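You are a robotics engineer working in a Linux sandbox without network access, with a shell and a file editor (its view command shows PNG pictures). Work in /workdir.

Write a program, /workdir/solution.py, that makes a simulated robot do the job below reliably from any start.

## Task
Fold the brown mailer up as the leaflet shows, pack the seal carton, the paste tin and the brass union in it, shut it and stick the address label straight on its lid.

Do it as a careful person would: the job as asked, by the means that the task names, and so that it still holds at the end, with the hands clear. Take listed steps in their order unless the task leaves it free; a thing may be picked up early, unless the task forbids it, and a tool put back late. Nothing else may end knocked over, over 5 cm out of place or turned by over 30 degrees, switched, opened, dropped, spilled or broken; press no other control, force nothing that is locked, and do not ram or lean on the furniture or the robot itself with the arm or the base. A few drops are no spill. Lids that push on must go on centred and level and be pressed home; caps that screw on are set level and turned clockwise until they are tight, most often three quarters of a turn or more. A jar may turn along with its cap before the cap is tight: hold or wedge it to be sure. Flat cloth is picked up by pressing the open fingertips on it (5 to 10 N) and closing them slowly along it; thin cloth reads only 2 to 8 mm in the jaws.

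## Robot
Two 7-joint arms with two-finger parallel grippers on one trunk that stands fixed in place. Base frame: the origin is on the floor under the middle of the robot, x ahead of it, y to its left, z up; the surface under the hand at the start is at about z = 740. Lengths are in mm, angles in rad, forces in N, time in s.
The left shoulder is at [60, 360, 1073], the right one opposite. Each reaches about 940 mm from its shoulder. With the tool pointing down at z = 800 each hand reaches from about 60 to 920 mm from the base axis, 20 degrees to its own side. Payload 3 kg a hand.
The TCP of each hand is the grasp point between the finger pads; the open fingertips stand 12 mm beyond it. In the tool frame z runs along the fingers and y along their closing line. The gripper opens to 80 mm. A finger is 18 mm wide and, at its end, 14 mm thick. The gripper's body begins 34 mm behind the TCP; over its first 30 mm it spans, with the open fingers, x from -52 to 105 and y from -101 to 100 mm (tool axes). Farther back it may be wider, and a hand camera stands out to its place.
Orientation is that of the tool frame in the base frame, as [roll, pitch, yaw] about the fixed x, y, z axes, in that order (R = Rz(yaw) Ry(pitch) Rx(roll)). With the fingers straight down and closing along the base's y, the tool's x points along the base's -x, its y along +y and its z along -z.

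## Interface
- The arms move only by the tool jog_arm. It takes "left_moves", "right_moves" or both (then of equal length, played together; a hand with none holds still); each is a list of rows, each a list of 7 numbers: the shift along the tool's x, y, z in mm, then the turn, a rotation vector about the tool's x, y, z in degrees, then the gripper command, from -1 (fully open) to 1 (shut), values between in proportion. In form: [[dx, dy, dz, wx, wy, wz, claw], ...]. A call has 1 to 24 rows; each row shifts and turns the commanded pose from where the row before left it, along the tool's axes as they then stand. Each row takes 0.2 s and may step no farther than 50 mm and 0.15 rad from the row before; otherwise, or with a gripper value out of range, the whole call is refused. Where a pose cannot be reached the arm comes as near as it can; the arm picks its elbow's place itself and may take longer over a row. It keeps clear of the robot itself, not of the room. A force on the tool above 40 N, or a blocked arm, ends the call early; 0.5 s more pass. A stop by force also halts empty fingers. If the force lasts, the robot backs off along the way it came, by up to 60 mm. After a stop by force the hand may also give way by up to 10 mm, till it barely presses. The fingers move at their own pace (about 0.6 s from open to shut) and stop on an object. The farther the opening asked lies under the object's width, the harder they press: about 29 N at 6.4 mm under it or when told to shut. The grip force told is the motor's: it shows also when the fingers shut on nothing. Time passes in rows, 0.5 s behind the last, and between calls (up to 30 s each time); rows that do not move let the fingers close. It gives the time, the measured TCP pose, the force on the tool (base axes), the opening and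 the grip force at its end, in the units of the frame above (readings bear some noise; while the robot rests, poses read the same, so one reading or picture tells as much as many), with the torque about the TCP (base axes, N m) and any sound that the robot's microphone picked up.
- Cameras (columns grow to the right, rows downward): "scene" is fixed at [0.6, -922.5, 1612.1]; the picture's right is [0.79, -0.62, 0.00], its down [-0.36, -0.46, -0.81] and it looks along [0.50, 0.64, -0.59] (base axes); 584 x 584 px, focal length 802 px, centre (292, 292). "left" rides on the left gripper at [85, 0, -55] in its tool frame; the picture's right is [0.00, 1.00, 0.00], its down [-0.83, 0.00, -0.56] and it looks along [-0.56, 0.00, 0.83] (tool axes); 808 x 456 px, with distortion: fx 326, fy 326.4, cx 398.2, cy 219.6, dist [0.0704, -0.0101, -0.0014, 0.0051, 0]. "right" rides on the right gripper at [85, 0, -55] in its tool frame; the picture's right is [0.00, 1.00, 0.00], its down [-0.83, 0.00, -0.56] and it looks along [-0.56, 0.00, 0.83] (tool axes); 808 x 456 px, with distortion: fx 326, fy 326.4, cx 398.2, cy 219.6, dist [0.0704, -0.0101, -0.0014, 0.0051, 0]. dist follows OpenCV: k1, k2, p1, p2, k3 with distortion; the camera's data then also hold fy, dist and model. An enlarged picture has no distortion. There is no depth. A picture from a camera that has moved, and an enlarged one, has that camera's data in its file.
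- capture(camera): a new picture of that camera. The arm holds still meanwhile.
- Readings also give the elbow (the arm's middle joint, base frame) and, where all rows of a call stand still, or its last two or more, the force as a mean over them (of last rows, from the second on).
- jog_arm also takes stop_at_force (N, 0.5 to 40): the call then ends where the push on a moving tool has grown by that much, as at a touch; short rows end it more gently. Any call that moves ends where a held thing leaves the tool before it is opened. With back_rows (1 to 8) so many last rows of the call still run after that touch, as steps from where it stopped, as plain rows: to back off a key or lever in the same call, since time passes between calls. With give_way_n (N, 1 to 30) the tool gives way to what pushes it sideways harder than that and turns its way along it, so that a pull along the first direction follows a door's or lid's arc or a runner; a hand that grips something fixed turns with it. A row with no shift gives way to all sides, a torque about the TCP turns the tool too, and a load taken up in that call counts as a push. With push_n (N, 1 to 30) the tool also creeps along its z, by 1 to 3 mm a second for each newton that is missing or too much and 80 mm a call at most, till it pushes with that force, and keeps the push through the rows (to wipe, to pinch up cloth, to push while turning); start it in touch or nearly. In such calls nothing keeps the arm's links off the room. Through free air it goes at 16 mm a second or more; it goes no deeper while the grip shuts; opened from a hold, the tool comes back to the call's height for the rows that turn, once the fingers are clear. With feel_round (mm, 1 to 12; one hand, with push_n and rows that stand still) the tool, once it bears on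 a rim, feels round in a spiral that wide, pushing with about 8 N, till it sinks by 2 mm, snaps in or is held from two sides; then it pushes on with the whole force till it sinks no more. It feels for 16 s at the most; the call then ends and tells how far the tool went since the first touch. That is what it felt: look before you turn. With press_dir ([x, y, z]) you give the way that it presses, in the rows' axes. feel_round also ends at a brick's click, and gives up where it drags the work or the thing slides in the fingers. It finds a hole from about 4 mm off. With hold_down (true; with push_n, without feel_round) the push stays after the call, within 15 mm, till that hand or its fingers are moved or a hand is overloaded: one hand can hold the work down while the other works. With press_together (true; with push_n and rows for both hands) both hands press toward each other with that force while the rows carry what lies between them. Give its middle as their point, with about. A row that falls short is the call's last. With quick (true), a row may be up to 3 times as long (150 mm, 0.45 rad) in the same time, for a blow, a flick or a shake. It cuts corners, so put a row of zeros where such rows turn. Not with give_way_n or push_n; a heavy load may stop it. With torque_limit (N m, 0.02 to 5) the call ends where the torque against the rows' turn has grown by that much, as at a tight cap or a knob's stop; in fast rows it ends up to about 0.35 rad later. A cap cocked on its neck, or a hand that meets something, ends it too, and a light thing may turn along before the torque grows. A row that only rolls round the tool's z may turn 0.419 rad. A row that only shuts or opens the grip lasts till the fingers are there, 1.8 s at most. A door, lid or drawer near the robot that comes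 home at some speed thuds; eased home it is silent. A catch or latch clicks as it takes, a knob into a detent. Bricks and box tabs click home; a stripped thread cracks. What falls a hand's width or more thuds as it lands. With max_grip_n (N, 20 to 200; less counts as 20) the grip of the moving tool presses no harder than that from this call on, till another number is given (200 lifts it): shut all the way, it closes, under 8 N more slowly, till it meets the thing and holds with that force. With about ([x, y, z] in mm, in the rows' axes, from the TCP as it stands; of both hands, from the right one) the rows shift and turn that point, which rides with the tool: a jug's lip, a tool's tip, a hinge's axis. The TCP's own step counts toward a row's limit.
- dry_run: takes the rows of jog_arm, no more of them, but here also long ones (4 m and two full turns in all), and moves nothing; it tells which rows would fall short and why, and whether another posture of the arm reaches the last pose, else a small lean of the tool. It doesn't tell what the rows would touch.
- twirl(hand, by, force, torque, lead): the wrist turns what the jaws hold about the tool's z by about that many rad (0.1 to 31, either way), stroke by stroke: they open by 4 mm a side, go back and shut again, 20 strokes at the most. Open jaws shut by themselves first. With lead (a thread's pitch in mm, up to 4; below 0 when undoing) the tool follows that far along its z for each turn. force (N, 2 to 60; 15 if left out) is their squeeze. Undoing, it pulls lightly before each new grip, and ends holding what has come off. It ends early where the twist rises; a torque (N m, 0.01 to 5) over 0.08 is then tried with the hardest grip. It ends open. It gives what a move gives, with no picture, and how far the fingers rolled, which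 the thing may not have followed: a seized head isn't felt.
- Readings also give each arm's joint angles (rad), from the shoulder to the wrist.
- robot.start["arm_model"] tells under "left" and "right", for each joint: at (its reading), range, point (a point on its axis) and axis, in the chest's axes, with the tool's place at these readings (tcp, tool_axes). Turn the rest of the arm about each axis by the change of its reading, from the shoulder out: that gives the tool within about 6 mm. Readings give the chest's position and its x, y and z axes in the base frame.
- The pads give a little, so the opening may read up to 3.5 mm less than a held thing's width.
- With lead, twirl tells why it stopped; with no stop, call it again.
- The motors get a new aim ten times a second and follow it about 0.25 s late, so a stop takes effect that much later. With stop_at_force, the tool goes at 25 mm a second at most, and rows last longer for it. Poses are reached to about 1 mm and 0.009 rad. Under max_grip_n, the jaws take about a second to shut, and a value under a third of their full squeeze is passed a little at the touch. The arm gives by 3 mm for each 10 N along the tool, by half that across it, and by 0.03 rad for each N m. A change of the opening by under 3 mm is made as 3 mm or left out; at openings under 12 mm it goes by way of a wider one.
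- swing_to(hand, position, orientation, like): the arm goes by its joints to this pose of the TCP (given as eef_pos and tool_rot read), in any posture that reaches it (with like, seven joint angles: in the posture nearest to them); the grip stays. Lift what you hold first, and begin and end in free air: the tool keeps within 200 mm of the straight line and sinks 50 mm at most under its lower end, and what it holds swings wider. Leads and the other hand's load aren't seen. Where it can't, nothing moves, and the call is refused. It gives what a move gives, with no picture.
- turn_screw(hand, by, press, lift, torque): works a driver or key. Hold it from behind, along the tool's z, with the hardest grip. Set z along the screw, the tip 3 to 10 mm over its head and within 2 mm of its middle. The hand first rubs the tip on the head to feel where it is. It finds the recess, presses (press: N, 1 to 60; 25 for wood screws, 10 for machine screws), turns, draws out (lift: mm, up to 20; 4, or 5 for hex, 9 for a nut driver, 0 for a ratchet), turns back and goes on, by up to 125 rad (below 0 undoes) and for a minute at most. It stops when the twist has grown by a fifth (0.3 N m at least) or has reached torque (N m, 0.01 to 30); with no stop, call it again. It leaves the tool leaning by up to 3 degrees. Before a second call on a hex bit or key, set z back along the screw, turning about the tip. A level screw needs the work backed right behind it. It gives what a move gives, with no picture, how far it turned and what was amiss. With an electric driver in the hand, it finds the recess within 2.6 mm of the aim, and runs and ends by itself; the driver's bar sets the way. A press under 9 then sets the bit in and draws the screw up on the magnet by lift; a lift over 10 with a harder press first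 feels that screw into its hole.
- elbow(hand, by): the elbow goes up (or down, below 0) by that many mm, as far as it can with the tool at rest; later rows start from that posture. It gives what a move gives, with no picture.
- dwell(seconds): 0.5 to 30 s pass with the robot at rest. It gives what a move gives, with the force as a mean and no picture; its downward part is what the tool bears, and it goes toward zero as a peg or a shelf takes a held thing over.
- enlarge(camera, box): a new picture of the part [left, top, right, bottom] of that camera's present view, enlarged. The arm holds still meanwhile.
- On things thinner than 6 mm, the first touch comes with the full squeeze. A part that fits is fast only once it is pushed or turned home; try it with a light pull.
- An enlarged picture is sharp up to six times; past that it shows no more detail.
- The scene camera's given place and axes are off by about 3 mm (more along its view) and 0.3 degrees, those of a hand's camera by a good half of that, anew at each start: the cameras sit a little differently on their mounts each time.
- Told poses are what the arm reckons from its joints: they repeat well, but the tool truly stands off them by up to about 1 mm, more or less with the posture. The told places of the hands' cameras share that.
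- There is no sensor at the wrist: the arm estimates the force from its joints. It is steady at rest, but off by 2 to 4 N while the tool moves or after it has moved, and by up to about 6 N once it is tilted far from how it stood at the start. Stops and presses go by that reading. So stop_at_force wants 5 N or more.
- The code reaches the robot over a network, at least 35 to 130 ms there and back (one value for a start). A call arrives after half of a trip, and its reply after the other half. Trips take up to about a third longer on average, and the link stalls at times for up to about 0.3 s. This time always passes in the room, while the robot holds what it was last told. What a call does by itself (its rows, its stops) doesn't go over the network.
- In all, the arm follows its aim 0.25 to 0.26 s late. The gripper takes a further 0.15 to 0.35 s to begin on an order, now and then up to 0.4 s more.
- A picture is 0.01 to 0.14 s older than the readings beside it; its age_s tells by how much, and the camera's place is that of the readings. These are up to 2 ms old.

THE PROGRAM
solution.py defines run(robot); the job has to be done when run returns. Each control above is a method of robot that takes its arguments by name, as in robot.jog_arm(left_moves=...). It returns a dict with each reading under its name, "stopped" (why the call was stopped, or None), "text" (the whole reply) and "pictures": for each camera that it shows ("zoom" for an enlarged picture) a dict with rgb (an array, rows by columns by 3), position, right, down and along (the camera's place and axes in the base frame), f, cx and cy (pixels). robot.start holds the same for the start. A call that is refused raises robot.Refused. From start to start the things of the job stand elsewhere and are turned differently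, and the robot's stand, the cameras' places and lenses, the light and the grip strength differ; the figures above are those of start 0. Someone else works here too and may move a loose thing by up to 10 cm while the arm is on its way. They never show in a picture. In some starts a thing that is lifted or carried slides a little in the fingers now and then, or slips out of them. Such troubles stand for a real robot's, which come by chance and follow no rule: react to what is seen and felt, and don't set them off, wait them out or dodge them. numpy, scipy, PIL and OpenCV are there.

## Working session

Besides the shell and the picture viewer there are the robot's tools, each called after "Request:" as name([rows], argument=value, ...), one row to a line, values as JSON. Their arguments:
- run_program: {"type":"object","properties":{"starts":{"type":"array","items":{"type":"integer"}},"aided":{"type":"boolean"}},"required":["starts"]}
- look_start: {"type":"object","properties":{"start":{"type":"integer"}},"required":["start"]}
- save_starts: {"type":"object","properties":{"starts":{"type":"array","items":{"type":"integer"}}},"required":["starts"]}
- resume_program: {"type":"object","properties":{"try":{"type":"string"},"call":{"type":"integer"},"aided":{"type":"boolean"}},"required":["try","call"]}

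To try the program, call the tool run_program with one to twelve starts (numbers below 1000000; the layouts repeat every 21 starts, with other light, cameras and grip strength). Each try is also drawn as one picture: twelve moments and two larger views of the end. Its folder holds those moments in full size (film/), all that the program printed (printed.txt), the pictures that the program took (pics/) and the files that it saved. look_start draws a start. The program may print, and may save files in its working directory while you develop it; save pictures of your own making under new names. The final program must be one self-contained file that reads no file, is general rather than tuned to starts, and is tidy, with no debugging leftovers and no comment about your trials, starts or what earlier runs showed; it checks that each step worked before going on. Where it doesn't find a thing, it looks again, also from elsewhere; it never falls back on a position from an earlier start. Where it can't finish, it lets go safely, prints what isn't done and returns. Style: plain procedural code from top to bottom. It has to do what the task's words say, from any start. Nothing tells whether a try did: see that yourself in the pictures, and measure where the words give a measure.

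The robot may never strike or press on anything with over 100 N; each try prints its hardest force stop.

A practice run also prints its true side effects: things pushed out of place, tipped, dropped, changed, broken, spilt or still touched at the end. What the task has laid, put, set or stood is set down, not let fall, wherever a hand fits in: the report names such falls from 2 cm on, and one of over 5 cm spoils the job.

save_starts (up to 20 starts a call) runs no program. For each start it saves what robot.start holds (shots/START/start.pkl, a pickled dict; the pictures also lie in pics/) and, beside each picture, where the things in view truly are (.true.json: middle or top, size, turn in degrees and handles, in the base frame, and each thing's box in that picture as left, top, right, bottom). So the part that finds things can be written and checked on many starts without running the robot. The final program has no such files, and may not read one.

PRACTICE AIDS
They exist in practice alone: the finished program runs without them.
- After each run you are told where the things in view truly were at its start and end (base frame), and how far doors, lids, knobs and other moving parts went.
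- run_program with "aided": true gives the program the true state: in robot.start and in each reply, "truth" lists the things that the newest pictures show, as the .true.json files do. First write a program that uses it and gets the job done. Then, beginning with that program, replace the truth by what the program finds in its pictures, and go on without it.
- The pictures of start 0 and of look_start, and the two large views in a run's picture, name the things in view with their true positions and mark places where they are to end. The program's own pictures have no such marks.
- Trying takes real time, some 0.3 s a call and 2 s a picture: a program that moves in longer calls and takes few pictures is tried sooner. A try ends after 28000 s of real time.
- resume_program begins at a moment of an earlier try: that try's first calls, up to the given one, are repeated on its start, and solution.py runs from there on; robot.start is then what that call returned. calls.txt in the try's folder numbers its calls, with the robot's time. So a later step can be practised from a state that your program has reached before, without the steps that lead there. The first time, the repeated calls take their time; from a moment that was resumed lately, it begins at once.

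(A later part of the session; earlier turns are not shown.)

```bash
cd /workdir; cat src/a_base.py src/x_main.py; cat go.sh res.sh build.sh 2>/dev/null; cat src/build.sh
```

```text
import re
from contextlib import suppress
from types import SimpleNamespace

import cv2
import numpy as np
from scipy.ndimage import binary_fill_holes
from scipy.optimize import minimize
from scipy.spatial.transform import Rotation as Rot

# Sides are +1 (right) and -1 (left). The mailer's frame has its origin on the table under the middle of
# the bottom panel, x along the long side to the right, y toward the lid and z up.
HAND = {1: "right", -1: "left"}
TIP, THICK, WIDE = 12.3, 14.3, 18.0     # fingertip beyond the TCP, its thickness and its width
NARROW, OPEN = 6.0, 78.0                # jaw openings for pushing with both fingers or with one
HALF = 53.5                             # middle of the bottom to the front and back creases
X, Y, Z = np.eye(3)
SHOULDER = np.array([60.0, 360.0])      # of the left arm, which handles the goods
FAR, SIDE = 960.0, 525.0                 # how far ahead and to either side the job's things are sought
WORK = (560.0, 150.0)                   # where both hands reach the mailer well
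FEEDER = ((-1, 104), (-58, 58), (0, 74))        # its extent, from the middle of the label on it
EASY = (0.3, 0.1, 0.0, 2.3, 0.0, 0.9, -1.3)     # joint angles far from every stop, with the fingers down
SIZE = {"seal carton": (60, 40), "paste tin": (49, 49), "brass union": (46, 20)}

S = SimpleNamespace(robot=None, read={}, aim={}, gap={}, mover=1, clicks=0, mount={s: np.zeros(3) for s in HAND},
                    table=740.0, edge=520.0, work=np.array(WORK), origin=None, axes=None, folds={}, goods={},
                    label=None, stuck=None)


class Failed(Exception):
    """A step could not be brought to its end."""


class Stopped(Failed):
    """A move ended early."""


def spin(axis, degrees):
    axis = np.asarray(axis, float)
    return Rot.from_rotvec(np.radians(degrees) * axis / np.linalg.norm(axis)).as_matrix()


def unit(degrees):
    return np.array([np.cos(np.radians(degrees)), np.sin(np.radians(degrees))])


def heading(v):
    return float(np.degrees(np.arctan2(v[1], v[0])))


def wrap(degrees, period=360.0):
    return (degrees + period / 2) % period - period / 2


# ---------------------------------------------------------------- moving the arms

def note(reply):
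    S.read.update({k: v for k, v in reply.items() if k != "pictures"})
    S.clicks += sum(line.count("click") for line in reply.get("text", "").splitlines() if line.startswith("heard"))
    return reply


def measured(s):
    h = HAND[s]
    return np.array(S.read[h + "_eef_pos"], float), Rot.from_euler("xyz", S.read[h + "_tool_rot"]).as_matrix()


def force(s):
    return np.array(S.read[HAND[s] + "_wrist_force"], float)


def opening(s):
    return S.read[HAND[s] + "_opening"]


def claw(gap):
    return float(np.clip(1 - gap / 40, -1, 1))


def meets_feeder(p, R, gap):
    """Whether a hand in this pose would reach into the feeder, which stands fast on the table."""
    if S.label is None:
        return False
    hand = [(x, y, z) for x in (-20, 20) for y in np.linspace(-102, 102, 7) for z in (-34, -105)]
    hand += [(x, y, -46) for x in (-53, 77, 111) for y in (-15, 15)] + [(0, k * (gap / 2 + THICK), TIP) for k in (1, -1)]
    points = (hand @ R.T + p - [*S.label[:2], S.table]) @ spin(Z, S.label[2])
    return np.all((points > np.min(FEEDER, 1) - 5) & (points < np.max(FEEDER, 1) + 5), axis=1).any()


def move(s, *poses, step=45.0, still=0, **options):
    """Take one hand through poses (point, axes, opening); None keeps a part. The robot halts when card slides
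    out from between the fingers; unless they were shut on it, that is no harm and the move goes on."""
    (p, R), gap, way = S.aim[s], S.gap[s], []
    gripping, S.mover = gap == 0, s
    for pose in poses:
        q, Q, gap = [old if new is None else new for new, old in zip((*pose, None, None), (p, R, gap))]
        w = Rot.from_matrix(R.T @ Q).as_rotvec()
        n = max(1, int(np.ceil(max(np.linalg.norm(q - p) / step, np.linalg.norm(w) / 0.14))))
        way += [(p + (q - p) * k / n, R @ Rot.from_rotvec(w * k / n).as_matrix(), gap) for k in range(1, n + 1)]
        p, R = q, Q
    way += [(p, R, gap)] * still
    if any(meets_feeder(*pose) for pose in way) and not meets_feeder(*S.aim[s], S.gap[s]):
        raise Stopped("the feeder is in the %s hand's way" % HAND[s])
    while way:
        part = way[:24]
        rows = [[*(A.T @ (b - a)).tolist(), *Rot.from_matrix(A.T @ B).as_rotvec(degrees=True).tolist(), claw(gap)]
                for (a, A, *_), (b, B, gap) in zip([S.aim[s]] + part, part)]
        reply = note(S.robot.jog_arm(**{HAND[s] + "_moves": rows}, **options))
        S.aim[s], S.gap[s] = part[-1][:2], part[-1][2]
        if reply["stopped"] or "out of reach" in reply["text"]:
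            debug_stop(s, reply, p)
            for side in (HAND if reply["stopped"] else [s]):
                S.aim[side] = measured(side)
            halt = re.search(r"row (\d+).*left the tool", reply["stopped"] or "")
            if halt and not gripping:
                return move(s, *way[int(halt[1]) - 1:], step=step + 3, **options)
            raise Stopped(reply["stopped"] or "the %s hand did not reach its pose" % HAND[s])
        way = way[24:]


def jaws(s, gap):
    return move(s, (None, None, gap), still=3)


def bite(s, thinnest, thickest):
    """Shut the jaws, and make sure by their opening that they hold what they should."""
    move(s, (None, None, 0), still=5)
    log("bite", opening(s))
    if not thinnest <= opening(s) <= thickest:
        raise Stopped("the %s hand missed its grip" % HAND[s])


def wait(seconds):
    note(S.robot.dwell(seconds=seconds))


def press(s, newtons, hold=False):
    """Creep along the fingers till they push with this force; with hold the push stays on."""
    for last in (False, False, True):
        try:
            return move(s, still=6, push_n=newtons, **({"hold_down": True} if hold else {}))
        except Stopped:
            if last:
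                raise


def back_off(s, distance=40.0):
    """Draw the hand back along its fingers, and take its aim from where it then stands."""
    p, R = S.aim[s]
    move(s, (p - distance * R[:, 2],), step=20, still=1)
    S.aim[s] = measured(s)


def upright(camera):
    """Fingers straight down, with the hand's camera toward this direction of the base frame."""
    x = np.array([camera[0], camera[1], 0.0]) / np.hypot(camera[0], camera[1])
    return np.column_stack([x, np.cross(-Z, x), -Z])


def tilt_of(R):
    axis = np.cross(-Z, R[:, 2])
    return axis / max(np.linalg.norm(axis), 1e-9) * np.arccos(np.clip(-R[2, 2], -1, 1))


def travel(s, pose):
    """Go straight to a pose in free air. The wrist turns by way of the outward side, clear of its stop."""
    (p, R), (q, Q) = S.aim[s], pose[:2]
    tilts = [tilt_of(A) for A in (R, Q)]
    middles = [53 + s * heading(point[:2] - SHOULDER * (1, -s)) for point in (p, q)]
    turns = [m + wrap(s * (heading(Rot.from_rotvec(-t).apply(A[:, 0])) - 180) - m)
             for m, t, A in zip(middles, tilts, (R, Q))]
    n = int(abs(turns[1] - turns[0]) // 30) + 1
    way = [(p + (q - p) * u, Rot.from_rotvec(tilts[0] + (tilts[1] - tilts[0]) * u).as_matrix()
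            @ upright(unit(180 + s * (turns[0] + (turns[1] - turns[0]) * u))), *pose[2:])
           for u in np.arange(1, n + 1) / n]
    return move(s, *way)


def swing(s, pose, like=EASY):
    """Go by the joints to a pose in free air, in the posture nearest to a given one; this unwinds the arm."""
    with suppress(S.robot.Refused):
        note(S.robot.swing_to(hand=HAND[s], position=pose[0].tolist(), like=list(like),
                              orientation=Rot.from_matrix(pose[1]).as_euler("xyz").tolist()))
        S.aim[s] = measured(s)


# ---------------------------------------------------------------- poses in the mailer's frame

def place_mailer(x, y, yaw):
    S.origin, S.axes = np.array([x, y, S.table]), spin(Z, yaw)


def at(x, y, z):
    return S.origin + S.axes @ [x, y, z]


def tool(camera, lean=(0, 0)):
    """Tool axes with the camera toward one direction and the hand leaning toward another by so many degrees."""
    R = upright(S.axes @ [*camera, 0])
    if np.hypot(*lean) > 0:
        R = spin(np.cross(Z, S.axes @ [*lean, 0]), np.hypot(*lean)) @ R
    return R


def tips(point, R, gap, finger=None, depth=0.0):
    """The pose with the middle of the fingertips at a point, or else with the tip of the finger that lies
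    toward a given direction there, at some depth behind its pad."""
    p = at(*point) - TIP * R[:, 2]
    if finger is not None:
        p = p - R[:, 1] * np.sign(R[:, 1] @ S.axes @ [*finger, 0]) * (gap / 2 + depth)
    return p, R, gap


def swung(pose, pivot, axis, degrees):
    """A pose turned about an axis of the mailer's frame."""
    T, c = spin(S.axes @ axis, degrees), at(*pivot)
    return (c + T @ (pose[0] - c), T @ pose[1], *pose[2:])


def drawn_back(pose, distance):
    return (pose[0] - distance * pose[1][:, 2], *pose[1:])


def rise(s, height):
    """Bring a hand straight up, if it is lower than this over the table."""
    move(s, (np.append(S.aim[s][0][:2], max(S.aim[s][0][2], S.table + height)),))


def aside(s, R=None, gap=None):
    """Bring a hand to its waiting place beside the mailer and turn it there. A wrist that has flipped over
    while the hand leant toward the shoulder is unwound on the way."""
    place = np.array([S.origin[0], -s * (max(-s * S.origin[1], -s * S.work[1]) + 290), S.table + 130])
    rise(s, 130)
    if abs(S.read[HAND[s] + "_joint angles"][4]) > 1.6:
        move(s, (place,), (place + [0, -s * 40, 100],))
        swing(s, (S.aim[s][0], upright((0, -s))))
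    travel(s, (place, S.aim[s][1] if R is None else R, gap))


def free_hands():
    """After a move that ended early: draw that hand back while the other still holds the card, then the other."""
    for s in 2 * [S.mover, -S.mover]:
        if S.aim[s][0][2] < S.table + 110:
            with suppress(Stopped):
                jaws(s, max(S.gap[s], 40))
                back_off(s, 70)
        with suppress(Stopped):
            aside(s)


# ---------------------------------------------------------------- the job

def fold(action, expected, least):
    """Repeat an action till some creases are seen to stand at least so far folded."""
    for _ in range(3):
        try:
            action()
        except Stopped:
            free_hands()
        inspect(expected)
        if all(S.folds[name] >= least[name] for name in least):
            return
    raise Failed("it did not stay folded: " + ", ".join(least))


def fold_walls():
    fold(lambda: (square_blank(), fold_front()), dict(bottom=0, front=68, back=22, lid=0), dict(front=55))
    checkpoint("front")
    fold(fold_back, dict(bottom=0, front=68, back=86, lid=0), dict(back=72))
    checkpoint("back")


def fold_in_ears():
    for s in (-1, 1):
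        ears = [HAND[s] + " front ear", HAND[s] + " back ear"]
        fold(lambda: fold_ears(s), dict(dict.fromkeys(ears, 94), front=68, back=75, lid=0), dict.fromkeys(ears, 70))
        checkpoint("ears%d" % s)


def close_sides():
    for s in (1, -1):
        panels, clicks = [HAND[s] + part for part in (" outer", " top", " inner")], S.clicks
        for _ in range(2):
            fold(lambda: fold_side(s), dict(dict.fromkeys(panels, 90), front=90, back=90, lid=0),
                 dict(zip(panels, (82, 45, 45))))
            if S.clicks >= clicks + 2:
                break
        checkpoint("side%d" % s)


def shut_mailer():
    for s in (-1, 1):
        fold(lambda: fold_wing(s), {HAND[s] + " wing": 96, "lid": 2, "tuck": 0}, {HAND[s] + " wing": 80})
        checkpoint("wing%d" % s)
    fold(fold_tuck, dict(lid=2, tuck=48), dict(tuck=33))
    checkpoint("tuck")
    fold(tuck_in, dict(lid=82, tuck=95), dict(lid=68, tuck=80))
    checkpoint("tucked")


STEPS = (("finding the things", survey), ("setting the goods aside", park_goods),
         ("folding up the front and back walls", fold_walls), ("folding in the ears", fold_in_ears),
         ("locking the side walls", close_sides), ("packing the goods", pack),
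         ("tucking in the lid", shut_mailer), ("pressing the lid home", press_lid),
         ("sticking on the label", stick_label), ("smoothing the label", smooth_label))


def work(steps):
    """Take the steps in their order. One that is cut short by a stopped move is begun once more."""
    for k, (name, step) in enumerate(steps):
        try:
            try:
                step()
            except Stopped:
                free_hands()
                step()
            checkpoint(step.__name__)
        except (Failed, S.robot.Refused) as trouble:
            with suppress(Stopped, S.robot.Refused):
                free_hands()
            print("Stopped at %s: %s. Not done: %s." % (name, trouble, ", ".join(name for name, _ in steps[k:])))
            return
    print("The mailer is folded, packed, shut and labelled.")
#!/bin/sh
# usage: go.sh 'python statements'  -> dev main
printf 'def run(robot):\n    begin(robot)\n    %s\n' "$1" > src/z_run.py; sh build.sh
#!/bin/sh
# usage: res.sh RUN checkpoint 'statements' -> dev main that resumes
python3 - "$@" <<'P'
import sys,pickle
run,cp,st=sys.argv[1:4];b=open(f'runs/{run}/cp_{cp}.pkl','rb').read()
open('src/z_run.py','w').write('def run(robot):\n    restore(robot, %r)\n    %s\n'%(b,st));print('call',pickle.loads(b)[2])
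P
sh build.sh
cat src/a_base.py $(ls src/[b-x]_*.py) src/y_debug.py src/z_run.py > solution.py; python3 -m pyflakes solution.py 2>/dev/null; python3 -c "import ast;ast.parse(open('solution.py').read())"cat: src/build.sh: No such file or directory
```

Request:
resume_program(try="078_start17", call=355, aided=true)

```text
start 17: the program ran to its end; ended at 802 s after 182 calls; force stops 0; side effects: none; picture: runs/079_start17/film.png
truly, at the start (base frame, mm): brown mailer middle [591.0, 129.0, 741.0], turned -108.0 degrees; seal carton middle [753.0, 340.0, 748.0], turned 112.0 degrees; brown mailer inside top [595.0, 128.0, 743.0], turned -108.0 degrees; paste tin middle [834.0, 309.0, 748.0], turned -58.0 degrees; brass union middle [673.0, 473.0, 748.0], turned 173.0 degrees; address label middle [809.0, -101.0, 815.0], turned -84.0 degrees; brown mailer right inner wall middle [533.0, -48.0, 741.0], turned to 0.0 degrees (shut 90.0, open 0.0); brown mailer right wall top middle [543.0, -18.0, 741.0], turned to 0.0 degrees (shut 90.0, open 0.0); brown mailer right front ear middle [479.0, 46.0, 741.0], turned to -0.0 degrees (shut 90.0, open 0.0); brown mailer right outer wall middle [553.0, 13.0, 741.0], turned to -0.0 degrees (shut 90.0, open 0.0); brown mailer right back ear middle [633.0, -4.0, 741.0], turned to 0.0 degrees (shut 90.0, open 0.0); brown mailer front wall middle [513.0, 154.0, 741.0], turned to 0.0 degrees (shut 90.0, open 0.0); brown mailer left front ear middle [549.0, 262.0, 741.0], turned to -0.0 degrees (shut 90.0, open 0.0); brown mailer right lid wing middle [715.0, -20.0, 741.0], turned to 0.0 degrees (shut 90.0, open 0.0); brown mailer back wall middle [669.0, 104.0, 741.0], turned to -0.0 degrees (shut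 90.0, open 0.0); brown mailer left inner wall middle [648.0, 307.0, 741.0], turned to 0.0 degrees (shut 90.0, open 0.0)
truly, at the end (base frame, mm): brown mailer middle [572.0, 152.0, 741.0], turned -92.0 degrees; seal carton middle [830.0, 365.0, 748.0], turned 112.0 degrees; brown mailer inside top [576.0, 152.0, 743.0], turned -92.0 degrees; paste tin middle [831.0, 485.0, 749.0], turned -58.0 degrees; brass union middle [724.0, 485.0, 748.0], turned 173.0 degrees; address label middle [809.0, -101.0, 815.0], turned -84.0 degrees; brown mailer right lid wing middle [622.0, 47.0, 852.0], turned to 0.0 degrees (shut 90.0, open 0.0); brown mailer left lid wing middle [630.0, 253.0, 852.0], turned to 0.4 degrees (shut 90.0, open 0.0); brown mailer tuck flap middle [625.0, 150.0, 929.0], turned to 1.4 degrees (shut 90.0, open 0.0); brown mailer left wall top middle [575.0, 242.0, 800.0], turned to 88.8 degrees (shut 90.0, open 0.0); brown mailer right wall top middle [568.0, 62.0, 800.0], turned to 89.9 degrees (shut 90.0, open 0.0); brown mailer lid middle [626.0, 150.0, 851.0], turned to 0.6 degrees (shut 90.0, open 0.0); brown mailer left outer wall middle [575.0, 246.0, 771.0], turned to 89.5 degrees (shut 90.0, open 0.0); brown mailer right outer wall middle [568.0, 59.0, 771.0], turned to 89.5 degrees (shut 90.0, open 0.0); brown mailer right back ear middle [598.0, 61.0, 769.0], turned to 89.5 degrees (shut 90.0, open 0.0); brown mailer left back ear middle [606.0, 241.0, 769.0], turned to 89.5 degrees (shut 90.0, open 0.0)
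truly, parts that move: brown mailer right inner wall turns from 90 (shut) to 0 (open) degrees: 0 at the start, -0.5 to 110.4 on the way, 89.4 at the end; brown mailer right wall top turns from 90 (shut) to 0 (open) degrees: 0 at the start, -0.4 to 99 on the way, 89.9 at the end; brown mailer right front ear turns from 90 (shut) to 0 (open) degrees: -0 at the start, -0 to 163.9 on the way, 89.5 at the end; brown mailer right outer wall turns from 90 (shut) to 0 (open) degrees: -0 at the start, -1.4 to 90.6 on the way, 89.5 at the end; brown mailer right back ear turns from 90 (shut) to 0 (open) degrees: 0 at the start, -26.9 to 160.4 on the way, 89.5 at the end; brown mailer front wall turns from 90 (shut) to 0 (open) degrees: 0 at the start, 0 to 116.5 on the way, 90.1 at the end; brown mailer left front ear turns from 90 (shut) to 0 (open) degrees: -0 at the start, -0 to 159.4 on the way, 89.5 at the end; brown mailer right lid wing turns from 90 (shut) to 0 (open) degrees: 0 at the start, 0 to 0 on the way, 0 at the end
  bite t=553 2.9
  !! right t=604 stopped in row 2 (right hand): the held thing left the tool; the commanded pose is now the err [-0.   1.2  1.5] [] [ 0.9  0.7 -0.2  1.8  0.5  0.6  0.3]
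  forced stop at 150
  mailer t=632 [570. 151. -92.] err [1.1 0.7 0.2] 0.95 Router=51/51 Rtop=-1/57 Rinner=86/23 f=70/67 b=89/85 lid=-2/1
  bite t=645 2.9
gathered       t=656 b=82 f=90 LfE=94 Rinner=25 Router=78 Rtop=68 | d [-1.  1.  1.] -92.0 0 L [-3.  5.  7.] R [-1. -1.  1.] o 3 57
    heard: click, click
squeeze 2      t=672 b=86 f=89 LfE=94 Rinner=99 Rtop=81 | d [-2.  2.  1.] -91.0 0 L [-7.  6.  4.] R [ 2. -1. 28.] o 3 11
  mailer t=706 [572. 152. -92.] err [ 0.5  0.3 -0.3] 0.94 Router=90/90 Rtop=90/90 Rinner=90/89 f=90/90 b=90/88 lid=-0/1
== side1: call 471 t=708 v33
  bite t=719 2.9
  !! left t=757 stopped in row 2 (left hand): the held thing left the tool; the commanded pose is now the  err [ 0.1 -0.4  0.8] [] [ 0.4  0.5 -0.1  2.3  0.5  0.4 -0.3]
    heard: click, click
squeeze 2      t=767 f=90 Linner=97 Ltop=83 | d [1. 1. 2.] -92.0 0 L [-4. -4. 27.] R [ 2.  0. -0.] o 11 3
  mailer t=799 [571. 153. -93.] err [-0.7  1.  -0.7] 0.93 Louter=91/90 Ltop=90/89 Linner=89/90 f=92/90 b=90/89 lid=1/1
== side-1: call 536 t=802 v35
== close_sides: call 537 t=802 v35
The mailer is folded, packed, shut and labelled.
```

```bash
cd /workdir; cat src/f_fold.py src/y_debug.py
```

```text
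# ---------------------------------------------------------------- folding

FRONT_CREASE, BACK_CREASE = (0, -HALF, 1.5), (0, HALF, 1.5)
CARD = 0.8, 6.0                         # what the jaws read with one thickness of card between them


def fold_front():
    """Take the overhanging front wall by its faces, start the back crease with it, then stand it up."""
    def held(angle, gap=0.0):
        return swung((at(62, -HALF, 54.5), tool((1, 0)), gap), FRONT_CREASE, X, 90 - angle)

    present = max(S.folds.get("front", 0), 0)
    fork = (held(present)[0] + 3 * held(present)[1][:, 2], held(max(present, 20))[1], 30)
    aside(1, tool((1, 0)), 30)
    aside(-1, tool((0, 1)), 14)
    touch(-1, tips((-66, 74, 8), tool((0, 1), (-14, 12)), 14), 12, hold=True)
    report("held")
    move(1, (at(110, -115, 110),), (at(62, -135, 60), held(55)[1]), drawn_back(fork, 40))
    move(1, fork, step=10)
    move(1, held(max(present, 20), 14), step=6, still=1)
    bite(1, *CARD)
    report("fork")
    move(1, *[held(a) for a in np.linspace(max(present, 20), 20, 6)])
    move(1, *[swung(held(20), BACK_CREASE, X, -a) for a in range(5, 56, 5)])
    wait(3)
    report("base up")
    move(1, *[swung(held(20), BACK_CREASE, X, -a) for a in range(50, 24, -5)])
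    back_off(-1, 110)
    aside(-1)
    move(1, *[swung(held(20), BACK_CREASE, X, -a) for a in range(20, -1, -5)])
    report("base down")
    move(1, *[held(a) for a in range(27, 119, 7)])
    wait(5)
    report("front up")
    move(1, *[held(a) for a in range(112, 69, -7)])
    jaws(1, 40)
    back_off(1, 90)
    aside(1)
    report("front rest")


def fold_back():
    """Push the lid over toward the front till the back wall is folded far enough to stand by itself."""
    def behind(radius, angle, gap=OPEN, lean=10):
        y, z = np.array([HALF, 1.5]) + radius * unit(angle) + 1.5 * unit(angle - 90)
        return tips((-20, y, z), tool((-1, 0), (0, lean)), gap, (0, -1), THICK)

    fetch_mailer(min(S.edge + 72, 532))
    aside(-1)
    touch(1, tips((180, 0, 14), tool((1, 0), (20, 0)), 70), 14, hold=True)
    start = behind(222, 10, NARROW, -3)
    travel(-1, (start[0] + 130 * Z, *start[1:]))
    move(-1, start)
    report("behind")
    move(-1, *[behind(205, a, NARROW, -3) for a in (14, 20, 26, 32, 40)], step=12)
    report("40")
    move(-1, *[behind(200, a, NARROW, 0) for a in (48, 56, 64, 72, 80)], step=15)
    over = [(197, 90), (195, 100), (195, 110), (195, 120), (195, 128), (190, 135), (150, 138), (100, 139), (52, 139)]
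    move(-1, *[behind(r, a, gap) for (r, a), gap in zip(over, (20, 35, 50, 65) + (OPEN,) * 5)], step=15)
    report("139")
    move(-1, behind(47, 152), step=2)
    wait(10)
    report("overfold")
    move(-1, behind(52, 139), step=4)
    move(-1, *[behind(*o) for o in over[::-1]], behind(195, 80), behind(200, 70), step=15)
    back_off(-1, 70)
    move(-1, (at(-200, 100, 270),))
    aside(-1)
    back_off(1, 100)
    report("back rest")


def wall_hold(s, gap=0.0, lean=25):
    """The pose in which a hand holds the upright front wall, leaning away from the other hand."""
    return at(s * (27 + lean), -HALF, 42 + lean / 8), tool((s, 0), (s * lean, 0)), gap


def take_front_wall(s, lean=25):
    """Grip the front wall, stand it upright and hold the mailer down by it."""
    grip = swung(wall_hold(s, 64, lean), FRONT_CREASE, X, 90 - np.clip(S.folds["front"], 79, 90))
    grip = swung(grip, BACK_CREASE, X, -S.folds["bottom"] * (S.folds["bottom"] > 10))
    aside(-s)
    aside(s, grip[1], 64)
    high = drawn_back(grip, 70)[0] - 25 * S.axes[:, 1]
    rise(s, high[2] - S.table)
    move(s, (high,), (drawn_back(grip, 30)[0] - 12 * S.axes[:, 1],))
    move(s, grip, step=12)
    bite(s, *CARD)
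    move(s, wall_hold(s, 0, lean), step=4)
    move(s, (S.aim[s][0] - 2 * Z,), step=1.5)
    report("wall taken")


def leave_front_wall(s):
    jaws(s, 40)
    move(s, (drawn_back(S.aim[s], 70)[0] - 12 * S.axes[:, 1],), step=20)
    aside(s)


def fetch_mailer(x=WORK[0]):
    """Slide the mailer by its front wall to the working place, unless it lies there or its lid is in the way."""
    for _ in range(4):
        there = np.linalg.norm(S.origin[:2] - (x, S.work[1])) < 16 and abs(wrap(heading(S.axes[:, 0]) + 90)) < 5
        if there or S.folds["lid"] > 18:
            return
        try:
            take_front_wall(1, 0)
            place_mailer(x, S.work[1], -90)
            move(1, (S.aim[1][0] + 4 * Z,), (wall_hold(1, 0, 0)[0] + 2 * Z, wall_hold(1, 0, 0)[1]), step=6)
            move(1, wall_hold(1, 0, 0), step=1.5)
            leave_front_wall(1)
        except Stopped:
            free_hands()
        inspect({name: S.folds[name] for name in ("bottom", "front", "back", "lid")})
    raise Failed("the mailer could not be brought to the working place")


def around(hinge, radius, angle):
    """Where the middle of a fingertip stands when it pushes a flap to this angle: outward, and off its wall."""
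    normal = unit(angle - 90)
    return np.array([hinge, 0]) + radius * unit(angle) + normal * (1.5 + np.abs(normal) @ [THICK / 2, WIDE / 2])


def fold_front_ear(s):
    def pushing(angle):
        x, off = around(90, 33, angle)
        return tips((s * x, off - HALF, 31), tool((0, -1)), OPEN, (-s, 0), THICK / 2)

    aside(s, tool((0, -1)), OPEN)
    move(s, drawn_back(pushing(-25), 70), pushing(-25))
    move(s, *[pushing(a) for a in range(-10, 161, 10)], step=8)
    wait(8)
    report("front ear")
    move(s, *[pushing(a) for a in range(150, 59, -15)], step=10)
    back_off(s, 70)
    report("front ear rest")


def fold_back_ear(s):
    """The wing above the ear bars the way round, so the ear is first pulled forward from the side."""
    def pulling(x, off):
        return tips((s * x, HALF - off, 14), tool((s, 0), (s * 30, 0)), OPEN, (0, 1))

    def pushing(angle):
        x, off = around(90, 33, angle)
        wall = np.interp(angle, [90, 160], [86, 66])
        y, z = np.array([HALF, 1.5]) + 24 * unit(180 - wall) * [-1, 1] + off * unit(90 + wall)
        return tips((s * x, y, z), tool((0, -1), (0, -25)), OPEN, (-s, 0), THICK / 2)

    aside(s, pulling(0, 0)[1], OPEN)
    move(s, drawn_back(pulling(170, -24), 70), pulling(170, -24))
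    move(s, pulling(124, -24), pulling(124, 10), pulling(120, 25), pulling(113, 37), step=10)
    wait(3)
    report("pulled")
    move(s, pulling(124, 20), pulling(170, 15), step=15)
    back_off(s, 80)
    aside(s, pushing(0)[1], OPEN)
    outside = (pushing(35)[0] + s * 35 * S.axes[:, 0], *pushing(35)[1:])
    move(s, drawn_back(outside, 60), outside)
    report("pull rest")
    move(s, *[pushing(a) for a in range(40, 161, 10)], step=8)
    wait(8)
    report("back ear")
    move(s, *[pushing(a) for a in range(150, 59, -15)], step=10)
    back_off(s, 80)
    report("back ear rest")


def fold_ears(s):
    fetch_mailer()
    take_front_wall(-s)
    if S.folds.get(HAND[s] + " front ear", 0) < 70:
        fold_front_ear(s)
    if S.folds.get(HAND[s] + " back ear", 0) < 70:
        fold_back_ear(s)
    aside(s)
    leave_front_wall(-s)


def on_flap(outer, over, along):
    """A point on the outer face of the inner side wall, with the outer wall at one angle and the inner wall
    turned over from it by another."""
    return (np.array([93.3, 1.5]) + 57.9 * unit(outer) + 6.9 * unit(outer + min(over, 90))
            + along * unit(outer + over) + 1.5 * unit(outer + over - 90))


def side_pose(s, point, gap, lean, finger, depth=0.0, y=-6):
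    return tips((s * point[0], y, point[1]), tool((0, -1), (s * lean, 0)), gap, (s * finger, 0), depth)


def raise_side(s):
    """Tip the blank by the held front wall, get a finger under the side flap and fold it up."""
    aside(s, side_pose(s, (0, 0), OPEN, 30, 1)[1], OPEN)
    hold = S.aim[-s][0]
    move(-s, (hold + S.axes @ [0, 4, 34],), step=6)
    report("tipped")
    move(s, side_pose(s, (250, 70), OPEN, 30, 1, y=-28), side_pose(s, (240, 12), OPEN, 30, 1, y=-28))
    move(s, side_pose(s, (203, 11), OPEN, 30, 1, y=-28), step=15)
    move(-s, (hold + 7 * Z,), step=6)
    move(-s, (hold,), step=1.5)
    report("under")
    up = ((20, 0, OPEN, 30), (32, 6, OPEN, 30), (45, 14, 60, 30), (58, 24, 40, 25), (70, 36, 35, 20))
    way = [side_pose(s, on_flap(a, b, 42), gap, lean, 1) for a, b, gap, lean in up]
    move(s, *way, step=10)
    report("side up")
    move(s, *way[::-1][:4], side_pose(s, (245, 55), OPEN, 30, 1), step=15)
    back_off(s, 80)
    report("side rest")


def stand_back_wall(s):
    def behind(y, z):
        return tips((s * 55, y, z), tool((0, -1)), OPEN, (-s, 0), THICK / 2)

    aside(s, tool((0, -1)), OPEN)
    move(s, (at(s * 280, -20, 250),), behind(165, 240), behind(165, 180))
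    move(s, behind(100, 188), behind(47, 192), step=10)
    report("erect")
    move(s, behind(75, 192), step=10)
    move(s, behind(75, 240), (at(s * 280, -20, 250),))


def straddling(s, over, lean, outside=95.5):
    """The pose with the inner finger on the inner side wall, while the outer one keeps the outer wall upright."""
    point = on_flap(90, over, 37)
    return side_pose(s, point, (outside - point[0]) / unit(lean)[0], lean, -1)


def bend_side(s):
    """Push the raised side flap upright with the back of the inner finger, and bend it over the ears."""
    def inner(point, gap=55):
        return side_pose(s, point, gap, 22, -1, THICK)

    aside(s, inner((0, 0))[1], 20)
    move(s, inner((230, 110), 20), inner((230, 70), 20))
    move(s, inner((230, 40), 20), step=15)
    move(s, inner(on_flap(30, 0, 57) - [0, 14], 20),
         *[inner(on_flap(a, b, 57) - [0, 14]) for a, b in ((45, 5), (60, 8), (75, 10), (88, 12))],
         *[inner(on_flap(90, b, 46)) for b in (30, 50, 65)], step=10)
    report("over")


def gather_side(s):
    """Push a side flap that is bent over already, but has sprung back, upright again."""
    p, R, gap = straddling(s, 78, 25, 102)
    aside(s, R, gap)
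    move(s, (p + S.axes @ [s * 115, 0, 45],), (p + S.axes @ [s * 110, 0, 0],), step=30)
    move(s, (p,), step=8)
    report("gathered")


def close_side(s):
    """Straddle the side flap and roll it over the ears, squeeze its tabs to their slots and press them home."""
    clicks = S.clicks
    for stage in ((78, 25, 102), (90, 25, 97), (100, 22), (110, 19), (120, 16), (135, 9), (150, 0)):
        move(s, straddling(s, *stage), step=6, still=1)
    report("150")
    move(s, side_pose(s, (96, 24), 26, -8, 1), step=6, still=2)
    move(s, (side_pose(s, (95, 24), 16, -8, 1)[0], None, 0), step=6, still=4)
    report("squeeze")
    for newtons in (18, 28):
        move(s, still=7, push_n=newtons, max_grip_n=20)
    report("squeeze 2")
    move(s, (None, None, 30), still=3, max_grip_n=200)
    back_off(s, 70)
    top = tips((s * 88, -6, 70), tool((0, -1)), NARROW, (s, 0), THICK / 2)
    move(s, drawn_back(top, 25), still=3)
    move(s, top, step=8)
    for newtons in (10, 20) if S.clicks >= clicks + 2 else (10, 20, 27):
        press(s, newtons)
        report("top")
    wait(2)
    back_off(s, 35)
    move(s, (at(s * 150, -6, 130),))
    report("side done")


def fold_side(s):
    fetch_mailer()
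    bent = S.folds.get(HAND[s] + " outer", 0) > 42
    take_front_wall(-s, 32 if s > 0 else 25)
    if not bent:
        raise_side(s)
    if S.folds["back"] < 84:
        stand_back_wall(s)
    (gather_side if bent else bend_side)(s)
    close_side(s)
    aside(s)
    leave_front_wall(-s)


import pickle, builtins
def print(*a, **k):
    if "file" in k: return builtins.print(*a, **k)
    with open("log.txt", "a") as f: builtins.print(*a, file=f, **k)
    if D.loud or str(a[0]).startswith(("Stopped at", "The mailer")): builtins.print(*a, **k)
np.set_printoptions(precision=1, suppress=True, linewidth=200)
D = SimpleNamespace(truth={}, fresh={}, k=0, n=0, calls=-1, quiet=True, loud=False, fail=[])
_note = note
def note(reply):
    D.calls += 1
    if reply.get("truth"):
        D.fresh = {t["name"]: t for t in reply["truth"]}; D.truth.update(D.fresh)
    for l in reply.get("text", "").split("\n"):
        if l.startswith("heard"): print("   ", l)
    if "left_joint angles" in reply:
        with open("joints.txt", "a") as f: print("%.1f" % reply["time"], np.round(reply["left_joint angles"], 2).tolist(), np.round(reply["right_joint angles"], 2).tolist(), np.array(reply["left_wrist_force"]), np.array(reply["right_wrist_force"]), file=f)
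    D.last = reply
    return _note(reply)
_look = look
def look(s):
    view = _look(s); D.k += 1
    P = dict(D.last["pictures"][HAND[s]]); P["rgb"] = cv2.imencode(".png", np.ascontiguousarray(P["rgb"]))[1]
    pickle.dump((s, {**S.read, "pictures": {HAND[s]: P}, "all": dict(D.truth), "S": state()}), open("v%03d.pkl" % D.k, "wb"))
    return view
def state(): return {k: v for k, v in vars(S).items() if k not in ("robot", "read")}
def checkpoint(name):
    note(S.robot.dwell(seconds=0.5)) if 0 else move(1 if S.gap[1] > 1 else -1, still=1)
    pickle.dump((state(), D.truth, D.calls, D.k), open("cp_%s.pkl" % name.replace(" ", "_"), "wb")); print("== %s: call %d t=%.0f v%d" % (name, D.calls, S.read["time"], D.k))
def restore(robot, blob):
    st, D.truth, calls, D.k = pickle.loads(blob); vars(S).update(st); S.robot = robot; note(robot.start); D.calls = calls
def debug_stop(s, reply, p):
    known = ('time', 'left_', 'right_', 'chest', 'left joints', 'right joints', 'stop')
    print("  !!", HAND[s], "t=%.0f" % reply["time"], (reply["stopped"] or "")[:90], "err", measured(s)[0] - p,
          [l[55:170] for l in reply["text"].split("\n") if not l.startswith(known)], np.array(S.read[HAND[s] + "_joint angles"]))
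def short(n): return n[13:].replace("right ", "R").replace("left ", "L").replace(" wall", "").replace("front", "f").replace("back", "b").replace(" ear", "E").replace("lid wing", "wing").replace("wall ", "")
def angles(seen):
    return " ".join("%s=%.0f" % (short(n), t["now"]) for n, t in sorted(seen.items()) if "now" in t and abs(t["now"]) > 1.5 and abs(t["now"] - 90) > (3.5 if "ear" in n or "inner" in n or "outer" in n or "top" in n else -1))
def report(tag, cams=("left", "right")):
    if tag in D.fail:
        D.fail.remove(tag); print("  forced stop at", tag); raise Stopped("forced")
    if D.quiet is True or (D.quiet and tag not in D.quiet): return
    seen = {}
    for c in cams:
        note(S.robot.capture(camera=c)); seen.update(D.fresh)
    m = D.truth["brown mailer"]
    print("%-14s t=%.0f" % (tag, S.read["time"]), angles(seen),
          "| d", (S.axes.T @ (np.array(m["centre"]) - S.origin)).round(), m["yaw"], m["tilt"], "L", (S.axes.T @ force(-1)).round(), "R", (S.axes.T @ force(1)).round(), "o %.0f %.0f" % (opening(-1), opening(1)))
show = report
def tname(n):
    side, _, part = n.partition(" ")
    return "brown mailer " + ({"front": "front wall", "back": "back wall", "lid": "lid", "tuck": "tuck flap", "bottom": "bottom"}[n] if not part else side + " " + {"wing": "lid wing", "outer": "outer wall", "inner": "inner wall", "top": "wall top"}.get(part, part))
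def log(tag, *a):
    if tag == "filled": return
    t = D.truth.get({"blank": "brown mailer", "mailer": "brown mailer", "label": "address label"}.get(tag, tag))
    if t is not None:
        e = np.array(a[0][:3]) - [*t["centre"][:2], t["yaw"] + 90 * (tag == "label")]; e[2] = wrap(e[2], 180 if tag in SIZE else 360) * (tag != "paste tin")
        if tag in SIZE and (tag not in D.fresh or a[1] < -0.05 or (abs(e) < 5).all()): return
        print("  %s t=%.0f" % (tag, S.read["time"]), np.array(a[0]).round(), "err", e, "%.2f" % a[1],
              *["%s=%.0f/%.0f" % (short(tname(n)), v, D.truth.get(tname(n), {}).get("now", 999)) for n, v in (a[2].items() if tag == "mailer" else [])])
    else: print("  %s t=%.0f" % (tag, S.read["time"]), *[np.round(x, 2) if isinstance(x, (float, np.ndarray)) else {k: round(v) for k, v in x.items()} if isinstance(x, dict) else x for x in a])
def begin(robot):
    S.robot = robot; note(robot.start)
    for s in HAND:
        S.aim[s] = measured(s); S.gap[s] = opening(s)
    place_mailer(*WORK, -90)
def dev_look(s):
    look_from_side(s); print("  raised:", angles(D.fresh), "d", (S.axes.T @ (np.array(D.truth["brown mailer"]["centre"]) - S.origin)).round(), D.truth["brown mailer"]["yaw"])
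```

```bash
cd /workdir; ./go.sh 'work(STEPS)'; cat src/b_see.py src/c_find.py
```

```text
# ---------------------------------------------------------------- seeing
# A thing is a list of convex pieces. It is found by moving its outline over the pictures till it covers as
# many pixels of its colour, and as few others, as it can.

def block(x, y, z):
    return np.array([(a, b, c) for a in x for b in y for c in z], float)


def prism(outline, low, high):
    return np.array([(x, y, z) for x, y in outline for z in (low, high)], float)


def placed(pieces, x, y, yaw, z=0.0):
    R = spin(Z, yaw)
    return [piece @ R.T + [x, y, S.table + z] for piece in pieces]


def cover(view, pieces):
    """The pixels of a view that these pieces cover."""
    mask = np.zeros(view.shape, np.uint8)
    for piece in pieces:
        q = (piece - view.position) @ view.lens
        if q[:, 2].max() > 20:
            u = np.clip(q[:, :2] / np.maximum(q[:, 2:], 20) * view.focal + view.centre, -8000, 8000)
            cv2.fillConvexPoly(mask, cv2.convexHull((u * 16).astype(np.int32)), 1, shift=4)
    return mask


def robot_pieces(s):
    """What can hide things from a hand's camera: its own fingers, and the other hand with its forearm."""
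    def fingers(side):
        half = opening(side) / 2
        return [prism([(-12, k * (half - 3)), (12, k * (half - 3))], 14, 14).tolist()
                + block((-12, 12), (k * (half - 3), k * (half + 17)), (-8, 14)).tolist()
                + block((-14, 14), (k * half, k * (half + 34)), (-36,)).tolist() for k in (1, -1)]

    (p, R), (q, Q) = measured(s), measured(-s)
    cube = block(*[(-1, 1)] * 3)
    hand = [block((-56, 25), (-105, 105), (-32, -110)), block((0, 114), (-18, 18), (-45, -110)),
            block((-60, 60), (-60, 60), (-110, -280))]
    forearm = np.vstack([q - 212 * Q[:, 2] + 95 * cube, S.read[HAND[-s] + "_elbow"] + 80 * cube])
    return ([np.array(piece) @ R.T + p for piece in fingers(s)]
            + [np.array(piece) @ Q.T + q for piece in fingers(-s) + hand] + [forearm])


def rate(value, low, high):
    return np.clip(2 * (value - low) / (high - low) - 1, -1, 1).astype(np.float32)


def look(s):
    """A picture from a hand's camera, with each pixel rated from -1 to 1 for the colours of the job."""
    move(s, still=1)
    shot = note(S.robot.capture(camera=HAND[s]))["pictures"][HAND[s]]
    focal = np.array([shot["f"], shot.get("fy", shot["f"])])
    centre = np.array([shot["cx"], shot["cy"]]) - 0.5
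    matrix = np.array([[focal[0], 0, centre[0]], [0, focal[1], centre[1]], [0, 0, 1]])
    rgb = np.dstack([shot["rgb"], np.ones(shot["rgb"].shape[:2])]).astype(np.float32)
    rgb = cv2.undistort(rgb, matrix, np.array(shot.get("dist", np.zeros(5)), float))
    view = SimpleNamespace(shape=rgb.shape[:2], focal=focal, centre=centre,
                           position=shot["position"] + measured(s)[1] @ S.mount[s],
                           lens=np.column_stack([shot["right"], shot["down"], shot["along"]]))
    rows, columns = np.indices(view.shape)
    rays = np.dstack([(columns - centre[0]) / focal[0], (rows - centre[1]) / focal[1], np.ones(view.shape)])
    rays = rays @ view.lens.T
    reach = (view.position[2] - S.table) / np.maximum(-rays[..., 2], 1e-3)
    view.ground = view.position[:2] + rays[..., :2] * reach[..., None]
    view.clear = (rgb[..., 3] > 0.99) & (cover(view, robot_pieces(s)) == 0)
    x, y = view.ground[..., 0], view.ground[..., 1]
    view.known = view.clear & (x > S.edge + 4) & (x < FAR) & (np.abs(y) < SIDE)

    red, green, blue = cv2.GaussianBlur(rgb[..., :3], (0, 0), 0.7).transpose(2, 0, 1) + 6
    warm, gold = np.array([red - green, green - blue]) / np.clip(green / 105, 0.35, 1)
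    bare = view.known & (green >= np.percentile(green[view.known], 35))
    bare &= (warm <= np.percentile(warm[bare], 10) + 9)
    warm, gold = warm - np.median(warm[bare]), gold - np.median(gold[bare])
    view.light = np.log(green / np.median(green[bare]))
    brown = min(np.median(np.append(warm[view.known & (warm > 8)], 20)), 24)
    card, yellow, glare = rate(warm, 0.25 * brown, 0.68 * brown), rate(gold - 0.8 * warm, 8, 24), rate(view.light, 0.08, 0.2)
    sheen = np.minimum(card, rate(view.light, -0.15, 0))
    view.rated = {"card": np.minimum(card, -yellow),
                  "blue": np.maximum(rate(-warm - gold, 15, 55), glare * 0.45 - 0.55),
                  "yellow": np.maximum(yellow, np.maximum(sheen, glare) * 0.45 - 0.55),
                  "brass": np.maximum(yellow, np.maximum(card, glare) * 0.45 - 0.55),
                  "dark": np.maximum(rate(view.light, -0.8, -1.3),
                                     np.minimum(rate(view.light, -0.1, -0.3), rate(-warm - gold, 6, 20))),
                  "white": rate(view.light, -0.38, -0.02)}
    view.rated["paper"] = np.minimum(view.rated["white"], -card)
    seen = (view.rated["card"] > 0) & view.known
    view.rated["card"][binary_fill_holes(seen) & ~seen] = 1
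    view.rated = {colour: rated * view.known for colour, rated in view.rated.items()}
    return view


def score(views, colour, pieces):
    masks = [cover(view, pieces) for view in views]
    return sum(cv2.mean(view.rated[colour], mask)[0] * cv2.countNonZero(mask) for view, mask in zip(views, masks))


def match(views, colour, pieces):
    """How much of what these pieces cover has their colour, from -1 to 1."""
    seen = sum(np.count_nonzero(cover(view, pieces) & view.known) for view in views)
    return score(views, colour, pieces) / (seen + 30)


def fit(merit, guesses, steps, tries=4):
    """The numbers with the highest merit, sought from the best few of some guesses."""
    def misfit(numbers):
        return -merit(*numbers)

    def refined(numbers, size):
        simplex = np.vstack([numbers, numbers + size * np.diag(steps)])
        return minimize(misfit, numbers, method="Nelder-Mead",
                        options={"initial_simplex": simplex, "xatol": 0.15, "fatol": 5, "maxfev": 70 * len(steps)}).x

    best = min((refined(guess, 1.0) for guess in sorted(np.array(guesses, float), key=misfit)[:tries]), key=misfit)
    return refined(best, -0.4)


def calibrate(s, view):
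    """Measure how far a hand's camera sits off its told place, by where it sees the black finger pads."""
    (p, R), half = measured(s), opening(s) / 2
    view.rated["pad"] = rate(view.light, -0.3, -0.8)
    profile = [(-8.2, -5), (10, -5), (-8.2, 8.7), (10, 8.7), (-3, 12.2), (3, 12.2)]
    pads = [np.array([(x, k * y, z) for x, z in profile for y in (half, half + 8.7)]) for k in (1, -1)]
    S.mount[s] += fit(lambda *shift: score([view], "pad", [(pad - shift) @ R.T + p for pad in pads]),
                      [(0, 0, 0)], (2, 2, 2))


def patches(views, colour, height, count):
    """Where the largest patches of a colour lie, taken at some height over the table."""
    found = []
    for view in views:
        mask = cv2.morphologyEx((view.rated[colour] > 0.2).astype(np.uint8), cv2.MORPH_OPEN, np.ones((3, 3)))
        _, labels, stats, _ = cv2.connectedComponentsWithStats(mask)
        for k in 1 + np.argsort(-stats[1:, cv2.CC_STAT_AREA])[:count]:
            ground = view.ground[labels == k]
            spot = (ground.min(0) + ground.max(0)) / 2
            found.append(spot + (view.position[:2] - spot) * height / (view.position[2] - S.table))
    return found


def mailer(folds):
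    """The mailer's panels in its own frame, with its creases at these angles. The bottom's own angle is how
    far the mailer has rocked back onto its lid."""
    def both(*half):
        return [*half, *[(-x, y) for x, y in half]]

    panels = [("bottom", None, (0, -1), -HALF, both((93.3, -HALF), (93.3, HALF))),
              ("front", "bottom", (0, -1), HALF, both((90, -HALF), (90, -112.5))),
              ("back", "bottom", (0, 1), HALF, both((90, HALF), (90, 111.8))),
              ("lid", "back", (0, 1), 111.8, both((82, 111.8), (82, 215.2))),
              ("tuck", "lid", (0, 1), 215.2, both((77, 215.2), (77, 249), (71, 260.5), (59, 266.5)))]
    ear = np.array([(90, 56.5), (90, 109.5), (114, 108), (139.5, 94), (139.5, 58)])
    wing = np.array([(82, 114), (82, 208.5), (131, 191), (131, 157), (115, 135), (105, 124), (95, 117)])
    for s, side in HAND.items():
        def strip(*corners):
            return [(s * x, k * y) for x, y in corners for k in (1, -1)]

        panels += [(side + " front ear", "front", (s, 0), 90, ear * (s, -1)),
                   (side + " back ear", "back", (s, 0), 90, ear * (s, 1)),
                   (side + " wing", "lid", (s, 0), 82, wing * (s, 1)),
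                   (side + " outer", "bottom", (s, 0), 93.3, strip((93.3, 55), (151.2, 55))),
                   (side + " top", side + " outer", (s, 0), 151.2, strip((151.2, 55), (158.1, 55))),
                   (side + " inner", side + " top", (s, 0), 158.1, strip((158.1, 51), (215.5, 48)))]
    frames, pieces = {None: (np.eye(3), np.zeros(3))}, []
    for name, parent, (x, y), distance, outline in panels:
        R, shift = frames[parent]
        T = spin((y, -x, 0), folds[name]) if name in folds else np.eye(3)
        crease = np.array([x * distance, y * distance, 1.5])
        frames[name] = R, shift = R @ T, shift + R @ (crease - T @ crease)
        pieces.append(prism(outline, 0, 3) @ R.T + shift)
    return pieces


# ---------------------------------------------------------------- finding the things

COLOUR = {"seal carton": "blue", "paste tin": "yellow", "brass union": "brass"}
MIDDLE = (0, 45, 0)                     # the middle of the flat blank, in its own frame


def find_edge(views):
    """How far ahead the table begins: where the dark floor gives way to its pale top."""
    steps = []
    for view in views:
        x, y = view.ground[..., 0], view.ground[..., 1]
        for strip in range(-450, 450, 50):
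            near = view.clear & (y >= strip) & (y < strip + 50) & (x >= 350) & (x < 590)
            bins = ((x[near] - 350) // 3).astype(int)
            count = np.bincount(bins, minlength=80)
            light = np.bincount(bins, np.clip(view.light[near], -0.8, 0), 80) / np.where(count, count, np.nan)
            rises = np.nan_to_num(np.convolve(light, [1, 1, 1, -1, -1, -1], "valid") / 3)
            if rises.max() > 0.25:
                steps.append(350 + 3 * (rises.argmax() + 3))
    return float(np.median(steps)) if len(steps) > 5 else None


def find_blank(views):
    flat = mailer(S.folds)
    spots = patches(views, "card", 0, 1)
    if spots:
        guesses = [(*(np.median(spots, 0) + (dx, dy) - MIDDLE[1] * unit(yaw + 90)), yaw)
                   for dx in range(-90, 61, 30) for dy in range(-90, 91, 30) for yaw in range(0, 360, 15)]
        pose = fit(lambda *pose: score(views, "card", placed(flat, *pose)), guesses, (25, 25, 8))
        log("blank", pose, match(views, "card", placed(flat, *pose)))
        if match(views, "card", placed(flat, *pose)) > 0.8:
            place_mailer(*pose)
            return True
    return False


def find_mailer(views, expected):
    """Measure where the mailer lies and how far some of its creases are folded. A crease that the outline
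    tells nothing about is taken to stand as expected."""
    names, hoped = list(expected), np.array(list(expected.values()), float)
    trust = np.array([3 if name.split()[0] in HAND.values() else 15 for name in names])

    def pieces(x, y, yaw, *angles):
        return placed(mailer({**S.folds, **dict(zip(names, angles))}), x, y, yaw)

    def merit(*numbers):
        return score(views, "card", pieces(*numbers)) - trust @ np.abs(numbers[3:] - hoped)

    best = max(([*(S.origin[:2] + (dx, dy)), heading(S.axes[:, 0]), *angles]
                for angles in (hoped, [S.folds.get(name, 0) for name in names])
                for dx in range(-100, 101, 25) for dy in range(-100, 101, 25)), key=lambda numbers: merit(*numbers))
    for _ in range(2):
        best[:3] = fit(lambda *pose: merit(*pose, *best[3:]), [best[:3]], (10, 10, 6))
        for k in range(3, len(best)):
            best[k] = max(range(-10, 126, 5), key=lambda angle: merit(*best[:k], angle, *best[k + 1:]))
    best = fit(merit, [best], (2, 2, 1) + (5,) * len(names))
    log("mailer", best[:3], match(views, "card", pieces(*best)), dict(zip(names, best[3:])))
    if match(views, "card", pieces(*best)) < 0.85:
        return False
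    place_mailer(*best[:3])
    S.folds.update(zip(names, best[3:]))
    return True


def good_shape(name):
    long, short = np.array(SIZE[name]) / 2
    if name == "paste tin":
        return prism([long * unit(a) for a in range(0, 360, 20)], 0, 17)
    if name == "brass union":
        return np.array([(x, *(9 * unit(a) + (0, 8.5))) for x in (-long, long) for a in range(0, 360, 60)])
    return block((-long, long), (-short, short), (0, 17))


def filled(view, colour, pieces):
    """Whether the outline of some pieces is filled with a colour, or with that colour and its glare."""
    rated = view.rated[colour][cover(view, pieces) > 0]
    return rated.size > 40 and np.mean((rated > -0.5) & (rated != 0)) > 0.62 and np.mean(rated > 0.2) > 0.06


def find_goods(views, near=(0, 0), within=np.inf):
    """The goods that these views show near some spot, each with its own spot and its turn. The union has the
    tin's colour and would fit inside it, so the tin is struck out before the union is sought."""
    found = {}
    for name, colour in COLOUR.items():
        shape = good_shape(name)
        for view in views:
            view.rated[colour][np.linalg.norm(view.ground - near, axis=2) > within] = 0
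        guesses = [(*spot, yaw) for spot in patches(views, colour, 10, 3)
                   for yaw in ([0] if name == "paste tin" else range(0, 180, 45))]
        if guesses:
            pose = fit(lambda *pose: score(views, colour, placed([shape], *pose)), guesses, (6, 6, 15), 6)
            if any(filled(view, colour, placed([shape], *pose)) for view in views):
                log(name, pose, match(views, colour, placed([shape], *pose)))
                found[name] = pose[:2], pose[2]
        if name == "paste tin" and name in {**S.goods, **found}:
            tin = placed([1.2 * shape - 2 * Z], *{**S.goods, **found}[name][0], 0)
            for view in views:
                view.rated["brass"][cover(view, tin) > 0] = -1
    return found


def find_label(views):
    """Find the middle of the label on its feeder, and the heading from its free end to its stuck end."""
    feeder, label = [block(*FEEDER)], [block((-37, 37), (-27, 27), (75,))]
    bare = [block((42, 100), (-54, 54), (74,))]

    def merit(*pose):
        return score(views, "dark", placed(feeder, *pose)) + 2 * score(views, "white", placed(label, *pose))

    guesses = [(*(spot + (dx, dy) - 55 * unit(yaw)), yaw) for spot in patches(views, "dark", 60, 1)
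               for dx in (-20, 0, 20) for dy in (-40, -20, 0, 20, 40) for yaw in range(-90, 91, 15)]
    if guesses:
        pose = fit(merit, guesses, (10, 10, 8), 6)
        log("label", pose, match(views, "white", placed(label, *pose)))
        if match(views, "dark", placed(bare, *pose)) > -0.3 and match(views, "white", placed(label, *pose)) > 0.6:
            S.label = pose
            return True
    return False


def look_ahead(s, x, y):
    rise(s, 260)
    travel(s, (np.array([x, y, S.table + 300]), upright((-1, 0)), OPEN))
    return look(s)


def choose_working_place():
    """The right hand needs room beside the mailer, so a feeder that stands close moves the work to the left."""
    x, y, _ = placed([block(*FEEDER)], *S.label)[0].T
    S.work[1] = np.clip(y[x < WORK[0] + 110].max(initial=-SIDE) + 400, WORK[1], WORK[1] + 65)


def survey():
    for s in HAND:
        calibrate(s, look_ahead(s, 470, 60 - s * 210))
    views = []
    for x, spread in ((470, 210), (660, 260), (430, 330), (580, 350)):
        fresh = [look_ahead(s, x, 60 - s * spread) for s in HAND]
        edge = find_edge(views + fresh)
        if edge is not None and abs(edge - S.edge) > 6:
            S.edge = edge
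            views, fresh = [], [look(s) for s in HAND]
        views += fresh
        S.goods = find_goods(views)
        if edge is not None and len(S.goods) == len(SIZE) and find_blank(views) and find_label(views):
            return choose_working_place()
    raise Failed("the table's edge, the blank, the three goods and the label were not all seen")


def look_from_side(s, height=250):
    pose = at(0, 25, height) + [0, -s * 200, 0], upright((0, -s)), OPEN
    rise(s, 130)
    travel(s, pose)
    swing(s, pose)
    return look(s)


def inspect(expected=None):
    """Look at the mailer from both sides, and again from higher up if that does not show it."""
    for height in (250, 340, 290):
        try:
            views = [look_from_side(s, height) for s in HAND]
            if find_mailer(views, expected) if expected else find_blank(views):
                return views
        except Stopped:
            free_hands()
    raise Failed("the mailer was lost from sight")
```

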